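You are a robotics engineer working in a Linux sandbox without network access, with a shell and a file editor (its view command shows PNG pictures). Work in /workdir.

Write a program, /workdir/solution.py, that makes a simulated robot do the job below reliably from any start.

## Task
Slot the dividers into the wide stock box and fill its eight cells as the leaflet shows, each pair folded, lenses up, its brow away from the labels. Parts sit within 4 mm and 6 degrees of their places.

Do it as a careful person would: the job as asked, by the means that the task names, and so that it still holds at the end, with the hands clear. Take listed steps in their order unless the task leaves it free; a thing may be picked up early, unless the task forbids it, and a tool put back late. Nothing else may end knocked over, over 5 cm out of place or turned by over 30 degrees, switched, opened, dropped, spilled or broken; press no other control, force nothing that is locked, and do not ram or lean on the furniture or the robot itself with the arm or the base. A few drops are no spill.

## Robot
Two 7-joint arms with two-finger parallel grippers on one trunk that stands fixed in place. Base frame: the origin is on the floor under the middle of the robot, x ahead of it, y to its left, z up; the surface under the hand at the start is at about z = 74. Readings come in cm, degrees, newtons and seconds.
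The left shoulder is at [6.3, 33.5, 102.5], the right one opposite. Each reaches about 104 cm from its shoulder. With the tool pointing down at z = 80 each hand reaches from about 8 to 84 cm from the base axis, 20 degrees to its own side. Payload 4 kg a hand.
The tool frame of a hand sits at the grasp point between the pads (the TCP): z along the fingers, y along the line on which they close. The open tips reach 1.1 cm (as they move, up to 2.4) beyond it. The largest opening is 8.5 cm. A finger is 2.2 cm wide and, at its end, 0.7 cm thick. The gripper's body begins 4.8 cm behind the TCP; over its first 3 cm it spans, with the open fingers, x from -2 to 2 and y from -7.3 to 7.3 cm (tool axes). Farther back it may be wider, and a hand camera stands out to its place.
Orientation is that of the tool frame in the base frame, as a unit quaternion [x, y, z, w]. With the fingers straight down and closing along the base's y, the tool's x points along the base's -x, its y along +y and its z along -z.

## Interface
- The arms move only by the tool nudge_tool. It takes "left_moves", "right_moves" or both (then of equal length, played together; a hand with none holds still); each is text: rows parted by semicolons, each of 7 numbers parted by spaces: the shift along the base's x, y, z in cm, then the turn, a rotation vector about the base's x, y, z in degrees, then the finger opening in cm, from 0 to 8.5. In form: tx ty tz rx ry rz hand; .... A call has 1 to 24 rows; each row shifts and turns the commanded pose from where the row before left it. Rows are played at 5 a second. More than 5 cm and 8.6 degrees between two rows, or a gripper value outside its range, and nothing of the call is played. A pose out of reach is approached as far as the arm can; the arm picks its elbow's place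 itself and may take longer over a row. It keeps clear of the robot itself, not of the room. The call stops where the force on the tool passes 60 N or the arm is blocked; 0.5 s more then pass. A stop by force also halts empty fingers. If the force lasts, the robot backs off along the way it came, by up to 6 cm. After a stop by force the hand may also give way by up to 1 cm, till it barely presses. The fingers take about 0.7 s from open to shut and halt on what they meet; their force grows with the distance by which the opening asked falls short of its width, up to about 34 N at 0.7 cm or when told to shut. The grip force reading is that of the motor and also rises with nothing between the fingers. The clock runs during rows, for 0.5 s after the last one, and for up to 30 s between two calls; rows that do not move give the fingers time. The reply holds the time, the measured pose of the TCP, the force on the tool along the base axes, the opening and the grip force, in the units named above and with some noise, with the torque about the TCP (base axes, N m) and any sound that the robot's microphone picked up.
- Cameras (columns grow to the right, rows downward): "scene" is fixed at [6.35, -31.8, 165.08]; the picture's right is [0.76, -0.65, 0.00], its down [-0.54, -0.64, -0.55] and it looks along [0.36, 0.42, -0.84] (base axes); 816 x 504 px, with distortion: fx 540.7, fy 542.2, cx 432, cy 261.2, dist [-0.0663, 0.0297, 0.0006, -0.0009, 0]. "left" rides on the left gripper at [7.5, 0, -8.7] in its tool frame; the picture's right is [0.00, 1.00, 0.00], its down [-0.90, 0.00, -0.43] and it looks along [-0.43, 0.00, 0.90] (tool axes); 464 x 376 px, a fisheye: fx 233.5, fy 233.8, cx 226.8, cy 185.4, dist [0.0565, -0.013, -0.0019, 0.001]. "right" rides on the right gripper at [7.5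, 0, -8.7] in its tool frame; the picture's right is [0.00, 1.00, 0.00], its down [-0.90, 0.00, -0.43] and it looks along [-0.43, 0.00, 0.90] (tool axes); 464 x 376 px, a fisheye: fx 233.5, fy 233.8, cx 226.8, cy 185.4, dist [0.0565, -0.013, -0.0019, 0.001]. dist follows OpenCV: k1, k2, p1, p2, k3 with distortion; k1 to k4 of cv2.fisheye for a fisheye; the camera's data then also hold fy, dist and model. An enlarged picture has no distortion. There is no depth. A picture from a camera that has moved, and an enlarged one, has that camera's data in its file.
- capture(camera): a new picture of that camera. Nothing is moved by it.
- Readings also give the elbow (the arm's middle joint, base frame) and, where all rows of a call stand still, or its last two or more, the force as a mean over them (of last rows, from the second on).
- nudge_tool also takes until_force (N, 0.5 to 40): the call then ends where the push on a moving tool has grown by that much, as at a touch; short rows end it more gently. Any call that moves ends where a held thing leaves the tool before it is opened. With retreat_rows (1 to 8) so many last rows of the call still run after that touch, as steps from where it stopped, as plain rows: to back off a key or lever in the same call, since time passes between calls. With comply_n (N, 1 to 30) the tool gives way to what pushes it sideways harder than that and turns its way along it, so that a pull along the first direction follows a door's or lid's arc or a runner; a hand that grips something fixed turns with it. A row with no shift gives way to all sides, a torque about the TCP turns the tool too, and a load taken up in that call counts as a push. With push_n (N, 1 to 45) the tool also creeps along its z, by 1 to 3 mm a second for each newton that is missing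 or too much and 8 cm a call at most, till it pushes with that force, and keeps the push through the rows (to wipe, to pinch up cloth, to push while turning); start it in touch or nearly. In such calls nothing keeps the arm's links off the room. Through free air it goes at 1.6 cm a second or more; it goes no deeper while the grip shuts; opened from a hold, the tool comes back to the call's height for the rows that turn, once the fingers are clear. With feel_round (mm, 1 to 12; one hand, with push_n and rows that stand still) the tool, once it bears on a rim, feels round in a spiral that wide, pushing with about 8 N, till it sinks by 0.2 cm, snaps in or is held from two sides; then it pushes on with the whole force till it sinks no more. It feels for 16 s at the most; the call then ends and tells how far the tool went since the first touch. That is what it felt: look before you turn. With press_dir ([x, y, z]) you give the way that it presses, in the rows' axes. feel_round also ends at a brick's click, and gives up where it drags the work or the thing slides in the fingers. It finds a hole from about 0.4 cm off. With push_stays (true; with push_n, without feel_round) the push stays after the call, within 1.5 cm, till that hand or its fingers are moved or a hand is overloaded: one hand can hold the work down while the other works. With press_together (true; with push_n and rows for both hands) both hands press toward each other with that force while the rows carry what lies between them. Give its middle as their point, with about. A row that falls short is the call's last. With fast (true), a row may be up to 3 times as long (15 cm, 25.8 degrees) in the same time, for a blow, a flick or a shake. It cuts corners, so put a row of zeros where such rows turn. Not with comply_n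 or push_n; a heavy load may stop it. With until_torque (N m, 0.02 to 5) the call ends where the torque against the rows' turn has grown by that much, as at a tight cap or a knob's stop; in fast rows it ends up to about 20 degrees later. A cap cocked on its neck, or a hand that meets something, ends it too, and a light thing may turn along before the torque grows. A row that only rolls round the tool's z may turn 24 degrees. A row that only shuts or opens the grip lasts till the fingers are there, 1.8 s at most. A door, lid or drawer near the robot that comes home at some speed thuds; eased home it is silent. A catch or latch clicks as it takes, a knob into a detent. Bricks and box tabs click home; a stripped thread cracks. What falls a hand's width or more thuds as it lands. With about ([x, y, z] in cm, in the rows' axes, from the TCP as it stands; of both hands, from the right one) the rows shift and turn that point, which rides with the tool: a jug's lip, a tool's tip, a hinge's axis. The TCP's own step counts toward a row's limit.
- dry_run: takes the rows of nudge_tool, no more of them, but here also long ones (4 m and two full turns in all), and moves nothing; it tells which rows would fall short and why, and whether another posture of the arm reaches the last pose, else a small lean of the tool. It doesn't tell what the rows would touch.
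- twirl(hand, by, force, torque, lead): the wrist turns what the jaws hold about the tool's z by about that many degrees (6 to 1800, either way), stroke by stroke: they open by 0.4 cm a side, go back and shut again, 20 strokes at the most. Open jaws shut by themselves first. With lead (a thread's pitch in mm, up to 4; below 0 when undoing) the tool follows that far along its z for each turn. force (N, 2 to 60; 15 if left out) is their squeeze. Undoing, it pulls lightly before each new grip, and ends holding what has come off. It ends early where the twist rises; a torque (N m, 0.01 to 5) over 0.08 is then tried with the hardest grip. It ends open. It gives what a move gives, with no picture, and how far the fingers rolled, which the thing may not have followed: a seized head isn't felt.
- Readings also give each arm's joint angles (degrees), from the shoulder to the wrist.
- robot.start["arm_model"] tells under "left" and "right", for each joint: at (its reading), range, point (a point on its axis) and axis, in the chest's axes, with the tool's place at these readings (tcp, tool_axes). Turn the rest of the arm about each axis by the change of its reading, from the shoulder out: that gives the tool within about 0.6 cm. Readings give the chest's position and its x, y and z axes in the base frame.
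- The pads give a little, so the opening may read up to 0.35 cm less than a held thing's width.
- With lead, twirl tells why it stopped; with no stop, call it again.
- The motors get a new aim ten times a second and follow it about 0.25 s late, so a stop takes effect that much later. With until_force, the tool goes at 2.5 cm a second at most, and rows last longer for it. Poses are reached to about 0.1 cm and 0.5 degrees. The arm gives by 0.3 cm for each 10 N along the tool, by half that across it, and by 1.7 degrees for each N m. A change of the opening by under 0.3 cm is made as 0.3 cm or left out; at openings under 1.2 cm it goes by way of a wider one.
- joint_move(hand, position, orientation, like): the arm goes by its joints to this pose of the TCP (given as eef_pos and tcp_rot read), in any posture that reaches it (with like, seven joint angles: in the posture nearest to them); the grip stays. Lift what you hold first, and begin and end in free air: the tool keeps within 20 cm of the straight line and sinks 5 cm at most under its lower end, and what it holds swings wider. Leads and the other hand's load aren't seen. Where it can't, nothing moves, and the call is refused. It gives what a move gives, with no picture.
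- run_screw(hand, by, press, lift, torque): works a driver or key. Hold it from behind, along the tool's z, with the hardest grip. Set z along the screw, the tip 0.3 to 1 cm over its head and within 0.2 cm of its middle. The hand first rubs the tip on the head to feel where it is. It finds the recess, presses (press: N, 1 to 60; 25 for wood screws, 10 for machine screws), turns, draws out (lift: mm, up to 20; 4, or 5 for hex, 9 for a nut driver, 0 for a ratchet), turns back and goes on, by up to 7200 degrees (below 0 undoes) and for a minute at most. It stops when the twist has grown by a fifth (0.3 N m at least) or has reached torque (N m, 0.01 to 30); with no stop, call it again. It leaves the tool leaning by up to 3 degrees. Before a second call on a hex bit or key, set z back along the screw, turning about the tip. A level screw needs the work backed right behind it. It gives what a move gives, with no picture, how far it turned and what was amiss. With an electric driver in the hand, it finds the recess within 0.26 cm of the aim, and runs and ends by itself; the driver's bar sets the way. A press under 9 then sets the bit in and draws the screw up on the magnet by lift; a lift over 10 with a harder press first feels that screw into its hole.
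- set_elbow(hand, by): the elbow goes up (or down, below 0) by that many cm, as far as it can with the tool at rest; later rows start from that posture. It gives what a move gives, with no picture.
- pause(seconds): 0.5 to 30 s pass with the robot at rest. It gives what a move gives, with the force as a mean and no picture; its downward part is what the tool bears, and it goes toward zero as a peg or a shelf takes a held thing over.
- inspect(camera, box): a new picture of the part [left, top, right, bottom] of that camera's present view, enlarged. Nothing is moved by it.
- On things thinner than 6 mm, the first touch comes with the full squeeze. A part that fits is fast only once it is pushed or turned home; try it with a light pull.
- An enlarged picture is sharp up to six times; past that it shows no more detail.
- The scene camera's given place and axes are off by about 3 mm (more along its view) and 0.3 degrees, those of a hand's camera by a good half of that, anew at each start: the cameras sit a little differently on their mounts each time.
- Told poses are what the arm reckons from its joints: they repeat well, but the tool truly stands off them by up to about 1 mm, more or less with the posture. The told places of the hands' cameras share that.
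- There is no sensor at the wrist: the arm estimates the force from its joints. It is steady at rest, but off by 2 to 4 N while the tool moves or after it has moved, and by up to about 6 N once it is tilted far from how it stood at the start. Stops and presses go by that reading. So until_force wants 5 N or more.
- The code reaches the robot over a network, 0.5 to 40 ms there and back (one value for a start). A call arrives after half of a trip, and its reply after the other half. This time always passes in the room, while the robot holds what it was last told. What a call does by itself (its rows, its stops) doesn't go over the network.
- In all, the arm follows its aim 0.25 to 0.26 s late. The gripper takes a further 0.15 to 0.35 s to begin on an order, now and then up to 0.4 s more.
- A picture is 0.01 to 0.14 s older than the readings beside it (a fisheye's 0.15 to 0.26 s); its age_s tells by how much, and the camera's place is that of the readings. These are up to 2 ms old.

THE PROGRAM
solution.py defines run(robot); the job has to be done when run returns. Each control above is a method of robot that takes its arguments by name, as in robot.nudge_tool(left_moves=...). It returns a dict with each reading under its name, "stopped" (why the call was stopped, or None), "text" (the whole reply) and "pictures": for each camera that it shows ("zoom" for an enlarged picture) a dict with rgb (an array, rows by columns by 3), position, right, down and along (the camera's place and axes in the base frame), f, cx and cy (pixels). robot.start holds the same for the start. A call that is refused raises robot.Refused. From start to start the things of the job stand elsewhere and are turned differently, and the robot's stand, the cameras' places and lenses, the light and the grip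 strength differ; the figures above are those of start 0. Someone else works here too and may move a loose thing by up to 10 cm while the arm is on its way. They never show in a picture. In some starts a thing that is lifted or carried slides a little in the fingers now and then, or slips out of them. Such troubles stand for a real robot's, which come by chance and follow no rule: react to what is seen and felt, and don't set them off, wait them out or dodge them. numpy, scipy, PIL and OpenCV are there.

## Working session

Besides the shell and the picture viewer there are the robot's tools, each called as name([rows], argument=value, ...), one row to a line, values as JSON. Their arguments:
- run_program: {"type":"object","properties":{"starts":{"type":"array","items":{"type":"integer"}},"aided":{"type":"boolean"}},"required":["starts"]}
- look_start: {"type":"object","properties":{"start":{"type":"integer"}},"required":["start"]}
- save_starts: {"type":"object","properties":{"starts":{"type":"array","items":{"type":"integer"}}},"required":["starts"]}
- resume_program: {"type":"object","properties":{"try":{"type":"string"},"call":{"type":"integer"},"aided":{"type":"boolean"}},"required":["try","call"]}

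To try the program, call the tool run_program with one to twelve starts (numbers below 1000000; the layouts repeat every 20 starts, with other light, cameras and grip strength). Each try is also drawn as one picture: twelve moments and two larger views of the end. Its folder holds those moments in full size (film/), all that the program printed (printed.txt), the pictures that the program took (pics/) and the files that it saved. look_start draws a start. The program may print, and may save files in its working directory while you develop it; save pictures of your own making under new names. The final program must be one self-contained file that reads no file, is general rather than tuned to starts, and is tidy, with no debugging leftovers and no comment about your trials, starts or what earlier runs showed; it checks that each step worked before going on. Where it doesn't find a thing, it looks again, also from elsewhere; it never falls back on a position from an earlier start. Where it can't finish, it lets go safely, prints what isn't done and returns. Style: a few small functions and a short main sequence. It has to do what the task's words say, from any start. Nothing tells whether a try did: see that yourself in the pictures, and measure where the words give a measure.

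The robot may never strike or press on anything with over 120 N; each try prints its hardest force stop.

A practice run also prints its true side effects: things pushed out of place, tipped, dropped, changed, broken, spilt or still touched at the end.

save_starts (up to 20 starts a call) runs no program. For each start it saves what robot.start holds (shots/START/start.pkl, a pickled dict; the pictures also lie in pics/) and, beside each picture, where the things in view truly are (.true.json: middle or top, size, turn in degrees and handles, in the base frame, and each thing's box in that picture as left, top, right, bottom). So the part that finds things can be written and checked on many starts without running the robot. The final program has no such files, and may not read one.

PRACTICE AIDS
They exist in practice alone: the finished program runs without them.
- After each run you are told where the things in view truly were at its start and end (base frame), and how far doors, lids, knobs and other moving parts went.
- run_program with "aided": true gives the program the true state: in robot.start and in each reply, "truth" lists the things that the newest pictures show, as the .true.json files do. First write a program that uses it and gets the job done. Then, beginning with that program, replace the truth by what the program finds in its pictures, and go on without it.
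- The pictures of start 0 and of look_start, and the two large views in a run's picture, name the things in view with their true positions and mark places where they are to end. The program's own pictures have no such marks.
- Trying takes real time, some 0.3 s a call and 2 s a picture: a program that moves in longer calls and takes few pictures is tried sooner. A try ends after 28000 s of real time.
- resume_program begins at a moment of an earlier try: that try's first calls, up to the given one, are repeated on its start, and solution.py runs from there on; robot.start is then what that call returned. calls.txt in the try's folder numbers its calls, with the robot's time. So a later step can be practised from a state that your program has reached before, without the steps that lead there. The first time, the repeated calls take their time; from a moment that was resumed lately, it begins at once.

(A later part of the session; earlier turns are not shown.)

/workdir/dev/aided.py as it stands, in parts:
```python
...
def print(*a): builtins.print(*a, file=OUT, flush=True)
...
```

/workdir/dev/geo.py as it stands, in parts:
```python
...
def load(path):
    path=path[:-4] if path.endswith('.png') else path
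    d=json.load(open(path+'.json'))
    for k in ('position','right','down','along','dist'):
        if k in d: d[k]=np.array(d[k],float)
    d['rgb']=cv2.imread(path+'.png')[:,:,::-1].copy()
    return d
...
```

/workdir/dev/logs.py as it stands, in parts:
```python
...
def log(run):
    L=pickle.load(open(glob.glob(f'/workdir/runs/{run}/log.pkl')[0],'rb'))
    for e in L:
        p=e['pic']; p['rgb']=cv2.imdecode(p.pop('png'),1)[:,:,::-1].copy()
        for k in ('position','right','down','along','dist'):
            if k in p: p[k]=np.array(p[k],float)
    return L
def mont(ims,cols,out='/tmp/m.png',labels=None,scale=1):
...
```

```bash
cd /workdir; cat dev/aided.py; cat dev/vis.py
```

```text
import pickle, time
LOG = []
import builtins
OUT = open('out.txt', 'w')
def print(*a): builtins.print(*a, file=OUT, flush=True)
def snap(h, tag, box=None):
    r = h.robot.capture(camera=h.name) if box is None else h.robot.inspect(camera=h.name, box=box)
    pic = dict(r['pictures'][h.name if box is None else 'zoom'])
    pic['png'] = cv2.imencode('.png', pic.pop('rgb')[:, :, ::-1])[1]
    LOG.append(dict(tag=tag, hand=h.name, pic=pic, tool=h.pose.copy(), width=h.width, truth=r.get('truth', []), t=h.reply['t']))
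    return r.get('truth', [])
def zoom(h, tag, P, half):
    d = apply(inv(h.pose), P) - [7.5, 0, -8.7]
    x, y, z = d[1], d @ [-0.901, 0, -0.433], d @ [-0.433, 0, 0.901]
    r = np.hypot(x, y); th = np.arctan2(r, z); th *= 1 + 0.0565 * th ** 2
    u, v = np.clip(226.8 + 233.5 * th * x / r, half, 463 - half), np.clip(185.4 + 233.5 * th * y / r, half, 375 - half)
    return snap(h, tag, [int(u - half), int(v - half), int(u + half), int(v + half)])
def find(truth, name, near=None):
    l = [t for t in truth if t['name'] == name]
    if near is not None: l.sort(key=lambda t: np.linalg.norm(np.array(t['centre']) - near))
    return l[0] if l else None
def show(t): return None if t is None else (t['centre'], t['yaw'], t['tilt'], t['foot_top_z'])
def state(h): 
    r = h.reply
    return 'w %.2f F %s J %s el %s %s' % (h.width, r[h.name + '_ft_force'], np.round(r[h.name + '_joint angles']).astype(int).tolist(), np.round(r[h.name + '_elbow']).astype(int).tolist(), r['stopped'] or '')
def up(T, dz): return frame(z=dz) @ T
def view(target, dist, yaw=0, pitch=20):
    T = frame(yaw=yaw, pitch=-pitch) @ DOWN
    T[:3, 3] = np.array(target) - apply(T, np.array([7.5, 0, -8.7]) + dist * np.array([-0.433, 0, 0.901]))
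    return T
def park_pose(h):
    if h.side < 0: return frame(36, -48, 98) @ DOWN
    return frame(38, apply(W.box, [38 - W.box[0, 3], 42, 0])[1], 98) @ DOWN
class Abort(Exception): pass
class Timed:
    def __init__(s, r): s.r = r; s.start = r.start; s.T = {}; s.t = 0
    def __getattr__(s, n):
        def f(**k):
            t = time.time(); r = getattr(s.r, n)(**k); t1 = r.get('t', s.t)
            s.T.setdefault(n, []).append((t1 - s.t, time.time() - t)); s.t = t1; return r
        return f
def elbow(h):
    j = h.reply[h.name + '_joint angles']
    if not -20 < j[2] < 40:
        s = state(h); h.read(h.robot.set_elbow(hand=h.name, by=20)); print('  elbow', s[-62:], '->', state(h)[-62:])
def allowed(h, T): return h.reaches(T) and (h.side > 0 or apply(inv(W.box), T[:3, 3])[1] < 20)
def mv(h, *p, **k):
    ok = h.go(*p, **k)
    if h.side > 0 and W.box is not None: W.el = max(W.el, apply(inv(W.box), h.reply['left_elbow'])[1])
    if not ok and not k.get('until_force'):
        print('  !!STOP', h.name, h.pose[:3, 3], p[-1][:3, 3], state(h))
        if not h.reply['stopped']: raise Abort()
    return ok
class W: el = 0; box = None; active = None; known = {}
def use(h):
    if W.active not in (None, h):
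        o = W.active; mv(o, up(o.pose, max(0, 95 - o.pose[2, 3])), park_pose(o))
    W.active = h
def note(truth):
    b = find(truth, 'wide stock box')
    if b:
        T = frame(b['centre'][0], b['centre'][1], 75.3, (b['yaw'] + 45) % 90 - 45)
        if W.box is not None and np.linalg.norm(T - W.box) > 0.15: print('  box moved', np.round(W.box[:2, 3], 1), '->', show(b))
        W.box = T
    for t in truth:
        if 'glasses' in t['name']:
            o = W.known.get(t['name'])
            if o and t['name'] != W.cur and np.linalg.norm(np.array(o['centre']) - t['centre']) > 0.35: print('  MOVED', t['name'], show(o), '->', show(t))
            W.known[t['name']] = t
    return truth
def divider_grasps(kind):
    for pitch in (15, 25, 5, 35):
        for off in ((0, -3, -6, -8.8) if kind == 'brown' else (3, -3, 6, -6, -9)):
            for yaw in (0, 180):
                yield frame(yaw=yaw) @ frame(off, 0, -1.4, pitch=-pitch) @ DOWN @ frame(z=-2.4)
def do_divider(hands, kind, guess, seat_local):
    name = kind + ' divider'; W.cur = name
    for attempt in range(3):
        seat = W.box @ seat_local
        hands = sorted(hands, key=lambda h: h.side)
        opts = [(h, G) for G in divider_grasps(kind) for h in hands if all(h.reaches(T) and abs(h.twist(T)) < 110 for T in (guess @ G, seat @ G, up(guess @ G, 9), up(seat @ G, 7)))]
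        h, G = opts[0]; use(h)
        h.opening = 1.5
        mv(h, up(h.pose, max(0, 92 - h.pose[2, 3])), up(guess @ G, 11), up(guess @ G, 9), up(guess @ G, 9)); elbow(h)
        t = find(note(snap(h, 'hover ' + name)), name, guess[:3, 3] - [0, 0, 2.1])
        T = frame(*t['centre'][:2], t['foot_top_z'][1], yaw_of(guess) + (t['yaw'] - yaw_of(guess) + 90) % 180 - 90)
        if np.linalg.norm(T[:3, 3] - guess[:3, 3]) > 0.5: print('  MOVED', name, guess[:3, 3], show(t))
        if t['tilt'] > 5: print('  FLAT', show(t)); return
        mv(h, up(T @ G, 2.2)); t2 = find(note(snap(h, 'close ' + name)), name, guess[:3, 3] - [0, 0, 2.1])
        if t2 is None or np.linalg.norm(np.subtract(t2['centre'], t['centre'])) > 0.3: print('  MOVED(close)', name, show(t), show(t2))
        if not mv(h, up(T @ G, 2.0), T @ G, step=1, until_force=7): print('  touch on pick', state(h))
        h.grip(0)
        def rel(tag):
            t = find(note(snap(h, tag + ' ' + name)), name, (h.pose @ inv(G))[:3, 3] - [0, 0, 2.1]); E = h.pose @ inv(G)
            if t is None: print('  ', tag, 'not listed'); return
            d = apply(inv(E), t['centre']) + [0, 0, 2.1]
            if np.linalg.norm(d) > 0.22 or t['tilt'] > 1.5: print('  SLID', tag, np.round(d, 2), show(t), state(h))
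            return t
        ok = mv(h, up(T @ G, 6.3), step=2); rel('lifted')
        ok = ok and mv(h, up(seat @ G, 5.9), up(seat @ G, 5.9)); t = rel('carried')
        if not ok or h.width < 0.15:
            h.robot.pause(seconds=1.5); h.opening = 1.5; mv(h, up(h.pose, 12)); tr = snap(h, 'lost ' + name)
            print('  LOST', name, [show(t) for t in tr if t['name'] == name]); raise Abort()
        seat = W.box @ seat_local
        d = (h.pose @ inv(G))[:3, 3] - t['centre']; d[2] = 0
        P = frame(*d) @ seat @ G
        mv(h, up(P, 4.8))
        mv(h, up(P, 4.6), up(P, -0.3), step=0.6, until_force=8)
        dz = h.pose[2, 3] - P[2, 3]; s = state(h)
        h.grip(1.4); mv(h, up(h.pose, 10), step=3)
        t = find(note(snap(h, 'after ' + name)), name, seat[:3, 3] - [0, 0, 2.1])
        e = apply(inv(W.box @ seat_local), t['centre']) + [0, 0, 2.1]
        if np.abs(e).max() > 0.25 or abs(dz) > 0.25: print(name, h.name, 'dz %.2f' % dz, 'err', e.round(1), t['tilt'], s[:80])
        if t['foot_top_z'][1] > 79.8: raise Abort()
        return
def glasses_grasps():
    for lean in (12, 18):
        for flip in (0, 180):
            for side in (1, -1):
                yield frame(-1.3, 3.4 * side, -0.1 if side > 0 else -0.5, roll=(lean if side > 0 else 5 - lean)) @ frame(yaw=flip) @ DOWN @ frame(z=-2.0)
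def gpose(t): return frame(*t['centre'], t['yaw'] + 90)
def do_glasses(hands, name, cell_local):
    W.cur = name
    for attempt in range(4):
        t = W.known[name]; T = gpose(t); cell = W.box @ cell_local
        if abs(t['tilt'] - 5) > 12: print('  SKIP tilted', name, show(t)); return
        hands = sorted(hands, key=lambda h: h is not W.active)
        opts = [(h, G) for G in glasses_grasps() for h in hands if all(allowed(h, X) for X in (T @ G, cell @ G, up(T @ G, 8), up(cell @ G, 7)))]
        if not opts: print('  SKIP reach', name); return
        h, G = opts[0]; use(h); h.opening = 5.7
        mv(h, up(h.pose, max(0, 90 - h.pose[2, 3])), up(T @ G, 11), up(T @ G, 8), up(T @ G, 8)); elbow(h)
        t = find(note(zoom(h, 'hoverzoom ' + name, T[:3, 3], 115)), name)
        if t is None: print('  GONE', name); return
        if np.linalg.norm(gpose(t)[:3, 3] - T[:3, 3]) > 0.5: print('  MOVED(cur)', name, T[:3, 3], show(t)); continue
        T = gpose(t); P = T @ G
        mv(h, P @ frame(z=-2.8)); t2 = find(note(zoom(h, 'close ' + name, T[:3, 3], 150)), name)
        if t2 is None or np.linalg.norm(np.subtract(t2['centre'], t['centre'])) > 0.3:
            print('  MOVED(close)', name, show(t), show(t2)); mv(h, up(h.pose, 12)); note(snap(h, 'moved')); continue
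        if not mv(h, P @ frame(z=-2.6), P, step=1, until_force=7): print('  touch on pick', state(h))
        h.grip(0)
        def rel(tag):
            E = h.pose @ inv(G); t = find(note(zoom(h, tag + ' ' + name, E[:3, 3], 170)), name)
            if t is None: print('  ', tag, 'not listed'); return
            d = apply(inv(E), t['centre']); a = wrap(t['yaw'] + 90 - yaw_of(E))
            if np.linalg.norm(d) > 0.3 or abs(t['tilt'] - 5) > 2 or abs(a) > 2: print('  SLID', tag, np.round(d, 2), 'yaw %.1f' % a, show(t), state(h))
            return t
        if h.width < 4.5: print('  MISSED', state(h)); h.grip(5.7); mv(h, up(h.pose, 10)); print('  now', show(t), show(find(note(snap(h, 'missed')), name))); continue
        ok = mv(h, up(P, 82.6 - T[2, 3]), step=2); rel('lifted')
        ok = ok and mv(h, up(cell @ G, 6), up(cell @ G, 6)); note(snap(h, 'carriedwide ' + name)); t = rel('carried')
        if not ok or h.width < 4:
            h.robot.pause(seconds=1.5); h.opening = 5.7; mv(h, up(h.pose, 12)); tr = note(snap(h, 'lost ' + name))
            print('  LOST', name, show(find(tr, name))); continue
        cell = W.box @ cell_local
        P = cell @ inv(gpose(t)) @ h.pose
        mv(h, up(P, 4.6))
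        mv(h, up(P, 4.4), up(P, -0.1), step=0.8, until_force=6); dz = h.pose[2, 3] - P[2, 3]; s = state(h)
        h.grip(h.width + 0.5); mv(h, h.pose @ frame(z=-4), up(h.pose @ frame(z=-4), 6), step=2)
        t = find(note(zoom(h, 'after ' + name, cell[:3, 3], 115)), name)
        e = apply(inv(W.box @ cell_local), t['centre'])
        if np.abs(e).max() > 0.25 or abs(dz) > 0.25: print(name, h.name, 'dz %.2f' % dz, 'err', e.round(1), 'yaw', t['yaw'], t['tilt'], s[:70])
        return
def main(robot):
    L, R = hands = [Hand(robot, n) for n in ('left', 'right')]
    W.cur = None; W.box = None; W.active = None; W.known = {}
    for h in hands: h.swing(frame(43, 4 + 16 * h.side, 104, pitch=-12) @ DOWN); h.grip(8.5)
    for h in hands:
        note(snap(h, 'survey'))
        for b in ([40, 0, 250, 210], [214, 0, 424, 210], [40, 90, 250, 300], [214, 90, 424, 300]): note(snap(h, 'surveyzoom', b))
    if W.box is None:
        w = sorted([t for e in LOG for t in e['truth'] if t['name'] == 'white divider'], key=lambda t: t['centre'][0])[0]
        W.box = frame(*w['centre'][:2], 75.3, w['yaw'] + 90) @ frame(-14.6)
    mv(R, park_pose(R))
    for h in hands:
        use(h)
        for yaw, pitch, dist, at in ((0, 20, 34, -4), (75 * -h.side, 20, 32, 0), (100 * h.side, 10, 30, 0), (0, 0, 22, 0)):
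            T = view(apply(W.box, [at, 0, 3]), dist, yaw, pitch)
            if not h.reaches(T): print('  view out of reach', h.name, yaw, h.stretch(T), h.twist(T)); continue
            mv(h, T, T); elbow(h); note(snap(h, 'calib'))
    kit = W.box.copy(); print('box', np.round(kit[:2, 3], 1), yaw_of(kit))
    for y, to in ((-38.4, 14.9), (-41.9, 0), (-45.4, -14.9)): do_divider(hands, 'brown', kit @ frame(2.5, y, 3.8), frame(0, to, 4.2))
    for x, to in ((14.6, -5.9), (17.7, 0), (20.8, 5.9)): do_divider(hands, 'white', kit @ frame(x, 0, 3.8, 90), frame(to, 0, 4.2, 90))
    for kind, y in (('sunglasses', 7.45), ('reading glasses', -7.45)):
        for colour, x in zip(('blue', 'green', 'yellow', 'red'), (8.85, 2.95, -2.95, -8.85)):
            if colour + ' ' + kind not in W.known: print('  UNSEEN', colour, kind); continue
            do_glasses(hands, colour + ' ' + kind, frame(x, y, 1.3))
    h = W.active; T = view(apply(W.box, [-4, 0, 3]), 30); mv(h, T); h.settle(T); snap(h, 'final'); use(None)
def run(robot):
    LOG.clear()
    robot = Timed(robot); t0 = time.time()
    try: main(robot)
    except Abort: print('ABORT')
    finally:
        pickle.dump(LOG, open('log.pkl', 'wb'))
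        print('real %.0f' % (time.time() - t0), time.ctime(t0)[11:19], 'elbow', round(W.el))
from scipy.optimize import least_squares
from scipy.spatial import cKDTree
from scipy import ndimage


def offset(v):
    T = np.eye(4)
    T[:3, :3] = Rot.from_rotvec(v[3:], degrees=True).as_matrix()
    T[:3, 3] = v[:3]
    return T


class View:
    def __init__(self, picture, mount):
        self.told = np.eye(4)
        self.told[:3] = np.array([picture[k] for k in ('right', 'down', 'along', 'position')], float).T
        self.camera = self.told @ mount
        self.focus = np.array([picture['f'], picture.get('fy', picture['f'])])
        self.centre = np.array([picture['cx'], picture['cy']]) - 0.5
        self.dist = picture.get('dist')
        self.rgb = np.asarray(picture['rgb'])
        self.log = np.log(cv2.GaussianBlur(self.rgb.astype(np.float32), (0, 0), 0.6) + 8)
        gripper = (self.log.max(2) < 4.4) & (self.log[..., 0] - self.log[..., 2] < 0.15)
        self.clear = 1 - cv2.dilate(gripper.astype(np.float32), np.ones((3, 3)))

    def project(self, points, camera=None):
        p = apply(inv(self.camera if camera is None else camera), points)
        if self.dist is None:
            return p[..., :2] / np.maximum(p[..., 2:], 1e-3) * self.focus + self.centre
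        r = np.linalg.norm(p[..., :2], axis=-1, keepdims=True) + 1e-9
        angle = np.arctan2(r, p[..., 2:])
        return p[..., :2] / r * angle * np.polyval([*self.dist[::-1], 1], angle ** 2) * self.focus + self.centre

    def rays(self, uv):
        p = (np.asarray(uv, float) - self.centre) / self.focus
        r = np.linalg.norm(p, axis=1, keepdims=True) + 1e-9
        table = np.linspace(0, 1.5, 300)
        angle = np.arctan(r) if self.dist is None else np.interp(r, table * np.polyval([*self.dist[::-1], 1], table ** 2), table)
        return np.c_[p / r * np.sin(angle), np.cos(angle)] @ self.camera[:3, :3].T

    def sample(self, image, points):
        uv = self.project(points).astype(np.float32).reshape(len(points), -1, 2)
        return cv2.remap(image, uv, None, cv2.INTER_LINEAR).reshape(points.shape[:-1] + image.shape[2:])


def stripe(start, end, width, up=(0, 0, 1)):
    """Pieces of a thin face (or of an edge, at width 0): rows of middle, half span, direction across and width."""
    start, span = np.array(start, float), np.subtract(end, start)
    n = max(1, round(np.linalg.norm(span)))
    across = np.cross(span, up) / np.linalg.norm(np.cross(span, up))
    return np.array([[*start + span * (i + 0.5) / n, *span * 0.4 / n, *across, width] for i in range(n)])


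PADS = np.vstack([stripe(np.multiply(a, [1, s, 1]), np.multiply(b, [1, s, 1]), 0, up) for s in (1, -1) for a, b, up in (
    ([0.96, 4.45, 1.1], [0.96, 4.6, 1.1], (0, 0, 1)), ([0.96, 4.6, 1.1], [0.96, 4.75, 1.1], (0, 0, 1)),
    ([-0.8, 4.23, 1.1], [0.7, 4.23, 1.1], (0, 0, 1)), ([-1.08, 4.25, -1.0], [-1.08, 4.23, 0.7], (1, 0, 0)))])
RIM = np.vstack([stripe([x, -16, 0], [x, 16, 0], 0.7) for x in (-12, 12)] +
                [stripe([-11, y, 0], [11, y, 0], 0.3) for y in (-16.72, 16.72)])
STEP = 0.025


def stripe_response(view, T, model, reach):
    """How well each sample point looks like the middle of a lit top face, for sideways shifts up to reach."""
    n, pad = int(reach / STEP), 24
    t = np.arange(-n - pad, n + pad + 1) * STEP
    points = apply(T, model[:, None, None, :3] + model[:, None, None, 6:9] * t[:, None, None] +
                   model[:, None, None, 3:6] * np.linspace(-1, 1, 5)[:, None])
    colour, clear = view.sample(view.log, points).mean(2), view.sample(view.clear, points).min(2)
    edge = np.linalg.norm(np.roll(colour, -2, 1) - np.roll(colour, 2, 1), axis=2) * (clear > 0.9)
    light = colour.mean(2)
    half = np.round(model[:, 9:] / 2 / STEP).astype(int)
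    at = lambda image, shift: np.take_along_axis(image, np.arange(pad, pad + 2 * n + 1) + shift, 1)
    lit = at(light, 0 * half) > np.minimum(at(light, -half - 5), at(light, half + 5))
    return np.sqrt(at(edge, -half) * at(edge, half)) * lit, t[pad:-pad]


def match_stripes(view, T, model, reach):
    """Model points with the pixel at which each is seen, the picture direction across the stripe and a weight."""
    response, t = stripe_response(view, T, model, reach)
    best = response.argmax(1)
    peak = response.max(1)
    near = np.maximum(response - 0.7 * peak[:, None], 0) * (abs(t - t[best, None]) < 0.13)
    good = (peak > 0.04) & (best > 0) & (best < len(t) - 1)
    model, shift = model[good], (near[good] @ t) / near[good].sum(1)
    seen = model[:, :3] + model[:, 6:9] * shift[:, None]
    uv = view.project(apply(T, seen))
    along = view.project(apply(T, seen + 0.1 * model[:, 3:6])) - uv
    normal = along[:, ::-1] * [1, -1] / np.linalg.norm(along, axis=1, keepdims=True)
    per_cm = abs(((view.project(apply(T, seen + 0.1 * model[:, 6:9])) - uv) * normal).sum(1)) * 10
    return model[:, :3], uv, normal * (np.minimum(peak[good] / 0.12, 1) / np.maximum(per_cm, 10))[:, None]


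def misfit(view, T, match, camera=None):
    points, uv, normal = match
    return ((view.project(apply(T, points), camera) - uv) * normal).sum(1) / 0.03


def solve(residuals, spread):
    """Robust least squares with a prior of the given spread about zero."""
    spread = np.array(spread, float)

    def soft(v):
        r = residuals(v * spread)
        return np.r_[np.sign(r) * np.sqrt(2 * np.log1p(r * r / 2)), v]
    return least_squares(soft, np.zeros(len(spread)), diff_step=None, x_scale=1.0, max_nfev=30, xtol=1e-4, ftol=1e-4).x * spread


def calibrate(view, tool):
    """The camera's mounting error, from where it sees the open finger pads against a light ground."""
    view.clear[:] = 1
    ground = np.median(view.sample(view.log, apply(tool, [[[0, y, 1.1] for y in range(-3, 4)]]))[..., 0])
    view.log = np.maximum(view.log[..., [0, 0, 0]], ground - 0.4)
    mount = np.zeros(6)
    for reach in (0.7, 0.3, 0.2):
        match = match_stripes(view, tool, PADS, reach)
        mount = solve(lambda v: misfit(view, tool, match, view.told @ offset(v)) * 0.4 / reach, [0.16] * 6)
        view.camera = view.told @ offset(mount)
    return offset(mount)


def fit_stripes(views, T, model, spread, reaches=(0.6, 0.3, 0.2)):
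    """Pose of a model of thin faces that best explains the views, starting from T."""
    v = np.zeros(6)
    for reach in reaches:
        matches = [match_stripes(view, T @ offset(v), model, reach) for view in views]
        v = solve(lambda v: np.concatenate([misfit(view, T @ offset(v), m) * 0.2 / reach
                                            for view, m in zip(views, matches)]), spread)
    return T @ offset(v)


def tint(view, colour):
    """Mask of the pixels that have this frame colour."""
    u, v = view.log[..., 0] - view.log[..., 1], view.log[..., 1] - view.log[..., 2]
    tests = {'red': (u, u - 0.8 * v), 'yellow': (v - 1.3 * u, 4 * u), 'blue': (-v, -v - u * 0.5),
             'green': (0.7 * v - 0.85 * u, 4 * v, 0.25 - 2.5 * u)}[colour]
    return (np.min(tests, axis=0) > 0.25) & (view.log.max(2) > 3.7)


def unit(v):
    return v / np.linalg.norm(v, axis=-1, keepdims=True)
```

```bash
cd /workdir/dev; cat logs.py geo.py gdata.py t6.py t1.py
```

```text
import pickle, cv2, numpy as np, glob
def log(run):
    L=pickle.load(open(glob.glob(f'/workdir/runs/{run}/log.pkl')[0],'rb'))
    for e in L:
        p=e['pic']; p['rgb']=cv2.imdecode(p.pop('png'),1)[:,:,::-1].copy()
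        for k in ('position','right','down','along','dist'):
            if k in p: p[k]=np.array(p[k],float)
    return L
def mont(ims,cols,out='/tmp/m.png',labels=None,scale=1):
    if scale!=1: ims=[cv2.resize(i,None,fx=scale,fy=scale,interpolation=cv2.INTER_AREA if scale<1 else cv2.INTER_CUBIC) for i in ims]
    h=max(i.shape[0] for i in ims); w=max(i.shape[1] for i in ims); rows=(len(ims)+cols-1)//cols
    M=np.zeros((rows*h,cols*w,3),np.uint8)
    for k,i in enumerate(ims):
        i=np.ascontiguousarray(i[:,:,::-1] if i.ndim==3 else np.dstack([i]*3))
        if labels: cv2.putText(i,str(labels[k]),(4,14),0,0.5,(0,0,255),1)
        M[k//cols*h:k//cols*h+i.shape[0],k%cols*w:k%cols*w+i.shape[1]]=i
    cv2.imwrite(out,M)
import numpy as np, cv2, json
def load(path):
    path=path[:-4] if path.endswith('.png') else path
    d=json.load(open(path+'.json'))
    for k in ('position','right','down','along','dist'):
        if k in d: d[k]=np.array(d[k],float)
    d['rgb']=cv2.imread(path+'.png')[:,:,::-1].copy()
    return d
def project(pic,P):
    P=np.asarray(P,float); d=P-pic['position']; x=d@pic['right']; y=d@pic['down']; z=d@pic['along']
    m=pic.get('model'); k=pic.get('dist')
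    if m=='fisheye':
        r=np.hypot(x,y); th=np.arctan2(r,z)
        td=th*(1+k[0]*th**2+k[1]*th**4+k[2]*th**6+k[3]*th**8)/np.maximum(r,1e-9); a,b=x*td,y*td
    else:
        a,b=x/z,y/z
        if k is not None:
            r2=a*a+b*b; g=1+k[0]*r2+k[1]*r2**2+k[4]*r2**3
            a,b=a*g+2*k[2]*a*b+k[3]*(r2+2*a*a), b*g+k[2]*(r2+2*b*b)+2*k[3]*a*b
    return np.stack([pic['f']*a+pic['cx'],pic.get('fy',pic['f'])*b+pic['cy']],-1)
def ray(pic,uv):
    uv=np.asarray(uv,float).reshape(-1,2); m=pic.get('model'); k=pic.get('dist')
    K=np.array([[pic['f'],0,pic['cx']],[0,pic.get('fy',pic['f']),pic['cy']],[0,0,1]])
    if m=='fisheye': n=cv2.fisheye.undistortPoints(uv[:,None],K,k)[:,0]
    else: n=cv2.undistortPoints(uv[:,None],K,k)[:,0]
    return n[:,:1]*pic['right']+n[:,1:]*pic['down']+pic['along']
def hit(pic,uv,val,axis=2):
    r=ray(pic,uv); return pic['position']+r*((val-pic['position'][axis])/r[:,axis])[:,None]
def ortho(pic,o,u,v,nu,nv):
    g=np.array(o)+np.arange(nu)[None,:,None]*np.array(u)+np.arange(nv)[:,None,None]*np.array(v)
    q=project(pic,g).astype(np.float32)
    return cv2.remap(pic['rgb'],q[...,0],q[...,1],cv2.INTER_CUBIC)
def grid_view(pic,c,u,v,w,h,s=100):
    """plane through c, axes u (right), v (down); ticks each cm"""
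    u=np.array(u,float);v=np.array(v,float);c=np.array(c,float)
    o=c-u*w/2-v*h/2
    im=ortho(pic,o,u/s,v/s,int(w*s),int(h*s))[:,:,::-1].copy()
    ov=im.copy()
    for i in range(-int(w/2),int(w/2)+1):
        x=int((i+w/2)*s); cv2.line(ov,(x,0),(x,im.shape[0]),(255,0,255),1); cv2.putText(im,str(i),(x+2,12),0,0.4,(255,0,255),1);cv2.putText(ov,str(i),(x+2,12),0,0.4,(255,0,255),1)
    for i in range(-int(h/2),int(h/2)+1):
        y=int((i+h/2)*s); cv2.line(ov,(0,y),(im.shape[1],y),(255,0,255),1); cv2.putText(im,str(i),(2,y-2),0,0.4,(255,0,255),1);cv2.putText(ov,str(i),(2,y-2),0,0.4,(255,0,255),1)
    return cv2.addWeighted(im,0.6,ov,0.4,0)
def tri(obs):
    A=np.zeros((3,3));b=np.zeros(3)
    for pic,uv in obs:
        r=ray(pic,uv)[0]; r/=np.linalg.norm(r); M=np.eye(3)-np.outer(r,r); A+=M;b+=M@pic['position']
    P=np.linalg.solve(A,b)
    return P,[np.round(project(p,P)-uv,1) for p,uv in obs]
import pickle
def shot(s): return pickle.load(open(f'/workdir/shots/{s}/start.pkl','rb'))
def truth(s):
    th={}
    for c in ['scene','left','right']:
        for t in json.load(open(f'/workdir/shots/{s}/pics/000_{c}.true.json'))['things']:
            th[(t['name'],tuple(t['centre']))]=t
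    return list(th.values())
def kit_truth(s):
    w=sorted([t for t in truth(s) if t['name']=='white divider'],key=lambda t:t['centre'][0])
    a=np.radians(w[0]['yaw']+90); c=np.mean([t['centre'] for t in w],0)[:2]-17.7*np.array([np.cos(a),np.sin(a)])
    return c[0],c[1],a
import sys,time,os; sys.path.insert(0,'dev')
from logs import *
exec(open('dev/core.py').read()); exec(open('dev/vis.py').read())
cal=pickle.load(open('dev/cal.pkl','rb'))
D=[]
for run in sorted(os.listdir('runs')):
    if run[:3] not in('012','013'): continue
    for i,e in enumerate(log(run)):
        if run=='013_start11' and e['hand']=='right': continue
        v=View(e['pic'],cal[run,e['hand']])
        for t in e['truth']:
            if 'glasses' not in t['name'] or t['tilt']!=5 or t['centre'][2] not in (76.2,75.3): continue
            T=frame(*t['centre'],t['yaw']+90)
            uv=v.project(apply(T,[[x,y,z] for x in(-3,3) for y in(-7.6,7.6) for z in(-1.6,1.5)]))
            if uv.min()<0 or uv[:,0].max()>463 or uv[:,1].max()>v.rgb.shape[0]-1: continue
            c=apply(inv(v.camera),T[:3,3]); res=v.focus[0]/np.linalg.norm(c)
            if res<8: continue
            m=tint(v,t['name'].split()[0]); hull=np.zeros(m.shape,np.uint8); cv2.fillConvexPoly(hull,cv2.convexHull(uv.astype(np.int32)),1)
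            m&=hull>0; area=m.sum()/res**2
            if area<9: continue
            vv=View.__new__(View); vv.camera=v.camera; vv.focus=v.focus; vv.centre=v.centre; vv.dist=v.dist
            D.append(dict(run=run,i=i,tag=e['tag'],name=t['name'],T=T,view=vv.__dict__,mask=np.packbits(m),shape=m.shape,res=res,area=area,cam=apply(inv(T),v.camera[:3,3])))
pickle.dump(D,open('dev/gdata.pkl','wb')); print(len(D))
import sys,time,os; sys.path.insert(0,'dev')
from logs import *
exec(open('dev/core.py').read()); exec(open('dev/vis.py').read())
np.set_printoptions(precision=2,suppress=True,linewidth=150)
D=pickle.load(open('dev/gdata.pkl','rb')); rng=np.random.default_rng(0)
rim=np.array([(1.9,3.5),(1.8,4.9),(1.3,5.75),(0,5.8),(-1.2,5.55),(-1.85,4.8),(-2.02,3.4),(-1.8,1.9),(-1.0,1.15),(0,0.92),(1.0,1.0),(1.7,2.0)])
rim=np.c_[rim,0.55-0.016*rim[:,1]**2]
base=np.vstack([rim,[(.8,.9,.55),(.85,0,.7),(1.3,5.8,0),(1.3,6.7,-.3)],[(1.3,6.5,-.5),(1.25,0.5,-.55),(.7,-2.5,-.55),(-1.4,-5.6,-.6)],[(1.3,-6.5,-.5),(1.25,-.5,-1.1),(.7,2.5,-1.3),(-1.4,5.6,-1.7)]])
lines=[(list(range(12))+[0],1),(list(range(12))+[0],-1),([12,13],1),([12,13],-1),([14,15],1),([14,15],-1),([16,17,18,19],1),([20,21,22,23],1)]
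def basis(C):
    B=[];S=[];Tn=[]
    for idx,s in lines:
        for a,b in zip(idx,idx[1:]):
            n=max(1,round(np.linalg.norm(C[a]-C[b])/0.1))
            for t in (np.arange(n)+.5)/n:
                w=np.zeros(len(C)); w[a]=1-t; w[b]=t; B.append(w); S.append([1,s,1]); Tn.append(unit(C[b]-C[a])*[1,s,1])
    return np.array(B),np.array(S),np.array(Tn)
out={}
for kind in('sun','reading'):
    C0=base*[1 if kind=='sun' else .8,1,1]; C=C0.copy()
    S=[d for d in D if kind in d['name']]; dirs=np.array([d['cam']/np.linalg.norm(d['cam']) for d in S])
    w=np.array([d['res'] for d in S])/(np.exp(-((dirs[:,None]-dirs)**2).sum(2)/0.03).sum(1))
    V=[]
    for k in rng.choice(len(S),150,p=w/w.sum(),replace=False):
        d=S[k]; v=View.__new__(View); v.__dict__=d['view']; m=np.unpackbits(d['mask'])[:np.prod(d['shape'])].reshape(d['shape'])
        uv=np.argwhere(m)[:,::-1]; uv=uv[rng.choice(len(uv),min(len(uv),1200),replace=False)]
        T=d['T']@frame(roll=5); V.append(dict(r=v.rays(uv)@T[:3,:3],c=apply(inv(T),v.camera[:3,3]),v=np.zeros(6)))
    for it in range(25):
        B,Sg,Tn=basis(C); X=(B@C)*Sg; A=np.zeros((C.size,C.size)); b=np.zeros(C.size); rs=[]
        for o in V:
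            E=inv(offset(o['v'])); c=apply(E,o['c']); r=o['r']@E[:3,:3].T
            j=cKDTree(unit(X-c)).query(r)[1]; n=unit(np.cross(r,Tn[j])); e=((X[j]-c)*n).sum(1)
            dist=np.linalg.norm(np.cross(X[j]-c,r),axis=1); W=1/(1+(dist/0.4)**4)*60/len(e)/0.15**2
            J=np.c_[n,np.cross(X[j],n)*np.pi/180]; P=np.diag(1/np.array([.07,.07,.07,.3,.3,.35])**2)
            G=(B[j][:,:,None]*(n*Sg[j])[:,None,:]).reshape(len(j),-1)
            H=inv(J.T@(J*W[:,None])+P); g=J.T@(W*e)+P@o['v']; K=G.T@(J*W[:,None])
            A+=G.T@(G*W[:,None])-K@H@K.T; b+=G.T@(W*e)-K@H@g; o['v']=o['v']-H@g; rs.append(np.median(dist))
        P=np.eye(C.size)/0.05**2; P[40,40]=1e8
        C=C-np.linalg.solve(A+P,b+P@(C-C0).ravel()).reshape(-1,3)
    print(kind,np.mean(rs),np.mean([o['v'] for o in V],0),np.std([o['v'] for o in V],0)); out[kind]=C
print(np.c_[out['sun'],out['reading']]); pickle.dump(out,open('dev/gmodel.pkl','wb'))
import sys,time; sys.path.insert(0,'dev')
from logs import *; from geo import kit_truth
exec(open('dev/core.py').read()); exec(open('dev/vis.py').read())
import os
cal={};MM=[];RR=[];EE=[]
for run in sorted(os.listdir('runs')):
    if run[:3] not in('012','013'): continue
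    L=log(run); s=int(run.split('start')[1]); x,y,a=kit_truth(s%20); B=frame(x,y,78.4,np.degrees(a))
    for hand in('left','right'):
        C=[e for e in L if e['tag'] in('calib',) and e['hand']==hand]; e=C[-1]
        v=View(e['pic'],np.eye(4)); M=calibrate(v,e['tool']); cal[run,hand]=M
        r=misfit(v,e['tool'],match_stripes(v,e['tool'],PADS,0.2))*.03
        m=np.r_[M[:3,3],Rot.from_matrix(M[:3,:3]).as_rotvec(degrees=True)]; MM.append(m)
        if len(r)==12: RR.append(r)
        out=[]
        for c in (C[0],C[-1]):
            E=inv(B)@fit_stripes([View(c['pic'],M)],B@frame(0.2,-0.2,0.1,0.5),RIM,[1,1,1,.01,.01,3]); out.append(np.r_[E[:3,3],yaw_of(E)])
        EE.append(out)
        print(run,hand,m.round(2),len(r),'%.3f'%r.std(),out[0].round(2),out[1].round(2))
np.set_printoptions(precision=3,suppress=True)
print(np.mean(MM,0),np.std(MM,0)); print(np.mean(RR,0)); print(np.mean(EE,0),np.std(EE,0))
pickle.dump(cal,open('dev/cal.pkl','wb'))
```

```bash
cd /workdir; cat > dev/s1.py <<'E'
import sys; sys.path.insert(0,'dev')
from logs import *
L=log('013_start4')
print([ (i,e['tag'],e['hand'][0]) for i,e in enumerate(L)])
sel=[0,5,10,11,13,18,19,21,22,36,38,39]
mont([L[i]['pic']['rgb'] for i in sel],4,labels=[str(i)+L[i]['tag'] for i in sel])
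print(L[10]['truth'])
E
python dev/s1.py; python -c "
import pickle,numpy as np
np.set_printoptions(precision=2,suppress=True,linewidth=150)
g=pickle.load(open('dev/gmodel.pkl','rb'));print(np.c_[g['sun'],g['reading']])"
```

```text
[(0, 'survey', 'l'), (1, 'surveyzoom', 'l'), (2, 'surveyzoom', 'l'), (3, 'surveyzoom', 'l'), (4, 'surveyzoom', 'l'), (5, 'survey', 'r'), (6, 'surveyzoom', 'r'), (7, 'surveyzoom', 'r'), (8, 'surveyzoom', 'r'), (9, 'surveyzoom', 'r'), (10, 'calib', 'l'), (11, 'calib', 'l'), (12, 'calib', 'l'), (13, 'calib', 'l'), (14, 'calib', 'r'), (15, 'calib', 'r'), (16, 'calib', 'r'), (17, 'calib', 'r'), (18, 'hover brown divider', 'r'), (19, 'close brown divider', 'r'), (20, 'lifted brown divider', 'r'), (21, 'carried brown divider', 'r'), (22, 'after brown divider', 'r'), (23, 'hover brown divider', 'r'), (24, 'close brown divider', 'r'), (25, 'lifted brown divider', 'r'), (26, 'carried brown divider', 'r'), (27, 'after brown divider', 'r'), (28, 'hover brown divider', 'r'), (29, 'close brown divider', 'r'), (30, 'lifted brown divider', 'r'), (31, 'carried brown divider', 'r'), (32, 'after brown divider', 'r'), (33, 'hover white divider', 'r'), (34, 'close white divider', 'r'), (35, 'lifted white divider', 'r'), (36, 'carried white divider', 'r'), (37, 'after white divider', 'r'), (38, 'hover white divider', 'r'), (39, 'close white divider', 'r'), (40, 'lifted white divider', 'r'), (41, 'carried white divider', 'r'), (42, 'after white divider', 'r'), (43, 'hover white divider', 'r'), (44, 'close white divider', 'r'), (45, 'lifted white divider', 'r'), (46, 'carried white divider', 'r'), (47, 'after white divider', 'r'), (48, 'hoverzoom blue sunglasses', 'l'), (49, 'close blue sunglasses', 'l'), (50, 'lifted blue sunglasses', 'l'), (51, 'carriedwide blue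 sunglasses', 'l'), (52, 'carried blue sunglasses', 'l'), (53, 'after blue sunglasses', 'l'), (54, 'hoverzoom green sunglasses', 'r'), (55, 'close green sunglasses', 'r'), (56, 'lifted green sunglasses', 'r'), (57, 'carriedwide green sunglasses', 'r'), (58, 'carried green sunglasses', 'r'), (59, 'after green sunglasses', 'r'), (60, 'hoverzoom yellow sunglasses', 'l'), (61, 'close yellow sunglasses', 'l'), (62, 'lifted yellow sunglasses', 'l'), (63, 'carriedwide yellow sunglasses', 'l'), (64, 'carried yellow sunglasses', 'l'), (65, 'after yellow sunglasses', 'l'), (66, 'hoverzoom red sunglasses', 'r'), (67, 'close red sunglasses', 'r'), (68, 'lifted red sunglasses', 'r'), (69, 'carriedwide red sunglasses', 'r'), (70, 'carried red sunglasses', 'r'), (71, 'after red sunglasses', 'r'), (72, 'hoverzoom blue reading glasses', 'r'), (73, 'close blue reading glasses', 'r'), (74, 'lifted blue reading glasses', 'r'), (75, 'carriedwide blue reading glasses', 'r'), (76, 'carried blue reading glasses', 'r'), (77, 'after blue reading glasses', 'r'), (78, 'hoverzoom green reading glasses', 'l'), (79, 'close green reading glasses', 'l'), (80, 'lifted green reading glasses', 'l'), (81, 'carriedwide green reading glasses', 'l'), (82, 'carried green reading glasses', 'l'), (83, 'after green reading glasses', 'l'), (84, 'hoverzoom yellow reading glasses', 'r'), (85, 'close yellow reading glasses', 'r'), (86, 'lifted yellow reading glasses', 'r'), (87, 'carriedwide yellow reading glasses', 'r'), (88, 'carried yellow reading glasses', 'r'), (89, 'after yellow reading glasses', 'r'), (90, 'hoverzoom red reading glasses', 'l'), (91, 'close red reading glasses', 'l'), (92, 'lifted red reading glasses', 'l'), (93, 'carriedwide red reading glasses', 'l'), (94, 'carried red reading glasses', 'l'),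 (95, 'after red reading glasses', 'l'), (96, 'final', 'l')]
[{'name': 'brown divider', 'centre': [54.9, -39.4, 77.0], 'size': [23.9, 0.3, 4.2], 'yaw': 12.0, 'tilt': 0, 'foot_top_z': [74.9, 79.1]}, {'name': 'white divider', 'centre': [58.8, 0.7, 77.0], 'size': [32.9, 0.3, 4.2], 'yaw': -78.0, 'tilt': 0, 'foot_top_z': [74.9, 79.1]}, {'name': 'brown divider', 'centre': [55.6, -42.8, 77.0], 'size': [23.9, 0.3, 4.2], 'yaw': 12.0, 'tilt': 0, 'foot_top_z': [74.9, 79.1]}, {'name': 'white divider', 'centre': [61.8, 1.3, 77.0], 'size': [32.9, 0.3, 4.2], 'yaw': -78.0, 'tilt': 0, 'foot_top_z': [74.9, 79.1]}, {'name': 'brown divider', 'centre': [56.4, -46.3, 77.0], 'size': [23.9, 0.3, 4.2], 'yaw': 12.0, 'tilt': 0, 'foot_top_z': [74.9, 79.1]}, {'name': 'white divider', 'centre': [64.8, 2.0, 77.0], 'size': [32.9, 0.3, 4.2], 'yaw': -78.0, 'tilt': 0, 'foot_top_z': [74.9, 79.1]}, {'name': 'red sunglasses', 'centre': [66.5, -25.1, 76.2], 'size': [13.7, 4.4, 1.6], 'yaw': -82.0, 'tilt': 5, 'foot_top_z': [74.8, 77.6]}, {'name': 'yellow sunglasses', 'centre': [31.0, 22.2, 76.2], 'size': [13.7, 4.4, 1.6], 'yaw': -82.0, 'tilt': 5, 'foot_top_z': [74.8, 77.6]}, {'name': 'green sunglasses', 'centre': [50.3, -28.5, 76.2], 'size': [13.7, 4.4, 1.6], 'yaw': -84.0, 'tilt': 5, 'foot_top_z': [74.8, 77.6]}, {'name': 'blue sunglasses', 'centre': [47.2, 25.6, 76.2], 'size': [13.7, 4.4, 1.6], 'yaw': -84.0, 'tilt': 5, 'foot_top_z': [74.8, 77.6]}, {'name': 'red reading glasses', 'centre': [69.5, 32.3, 75.3], 'size': [13.7, 3.5, 1.6], 'yaw': -138.0, 'tilt': 5, 'foot_top_z': [73.9, 76.6]}, {'name': 'yellow reading glasses', 'centre': [58.4, -26.8, 76.2], 'size': [13.7, 3.5, 1.6], 'yaw': -76.0, 'tilt': 5, 'foot_top_z': [74.8, 77.5]}, {'name': 'green reading glasses', 'centre': [39.2, 23.9, 76.2], 'size': [13.7, 3.5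, 1.6], 'yaw': -76.0, 'tilt': 5, 'foot_top_z': [74.8, 77.5]}, {'name': 'blue reading glasses', 'centre': [42.2, -30.2, 76.2], 'size': [13.7, 3.5, 1.6], 'yaw': -73.0, 'tilt': 5, 'foot_top_z': [74.8, 77.5]}, {'name': 'wide stock box', 'centre': [44.5, -2.4, 76.6], 'size': [33.8, 24.7, 3.5], 'yaw': -78.0, 'tilt': 0, 'foot_top_z': [74.9, 78.4]}, {'name': 'stock box board', 'centre': [50.0, -6.5, 75.0], 'size': [84.0, 34.5, 2.1], 'yaw': -78.0, 'tilt': 0, 'foot_top_z': [74.0, 76.1]}]
[[ 2.12  3.49  0.3   1.61  3.51  0.49]
 [ 2.07  5.16  0.33  1.59  4.93  0.4 ]
 [ 1.23  5.68  0.19  1.18  5.99  0.39]
 [ 0.15  5.92  0.25 -0.03  5.86  0.18]
 [-1.23  5.55  0.21 -1.01  5.59  0.15]
 [-1.89  4.81  0.29 -1.55  4.83  0.24]
 [-2.09  3.4   0.39 -1.68  3.39  0.39]
 [-1.88  1.88  0.48 -1.53  1.87  0.49]
 [-1.03  1.15  0.53 -0.85  1.13  0.53]
 [-0.02  0.94  0.6  -0.02  0.95  0.56]
 [ 1.17  0.98  0.68  1.1   0.86  0.62]
 [ 2.06  1.71  0.38  1.58  1.9   0.62]
 [ 0.58  0.75  0.53  0.39  0.77  0.53]
 [ 1.12  0.    0.56  0.79  0.    0.58]
 [ 1.    5.96  0.13  0.85  5.81 -0.05]
 [ 1.3   6.75 -0.16  0.97  6.72 -0.25]
 [ 1.59  6.49 -0.23  1.22  6.49 -0.47]
 [ 1.56  0.57 -0.34  0.99  0.51 -0.46]
 [ 0.8  -2.56 -0.65  0.76 -2.65 -0.65]
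 [-1.33 -5.65 -0.62 -1.26 -5.5  -0.63]
 [ 1.63 -6.45 -0.14  1.28 -6.5  -0.49]
 [ 1.43 -0.52 -0.83  1.19 -0.48 -0.95]
 [ 0.66  2.5  -1.49  0.75  2.58 -1.39]
 [-1.33  5.63 -1.81 -1.3   5.48 -1.66]]
```

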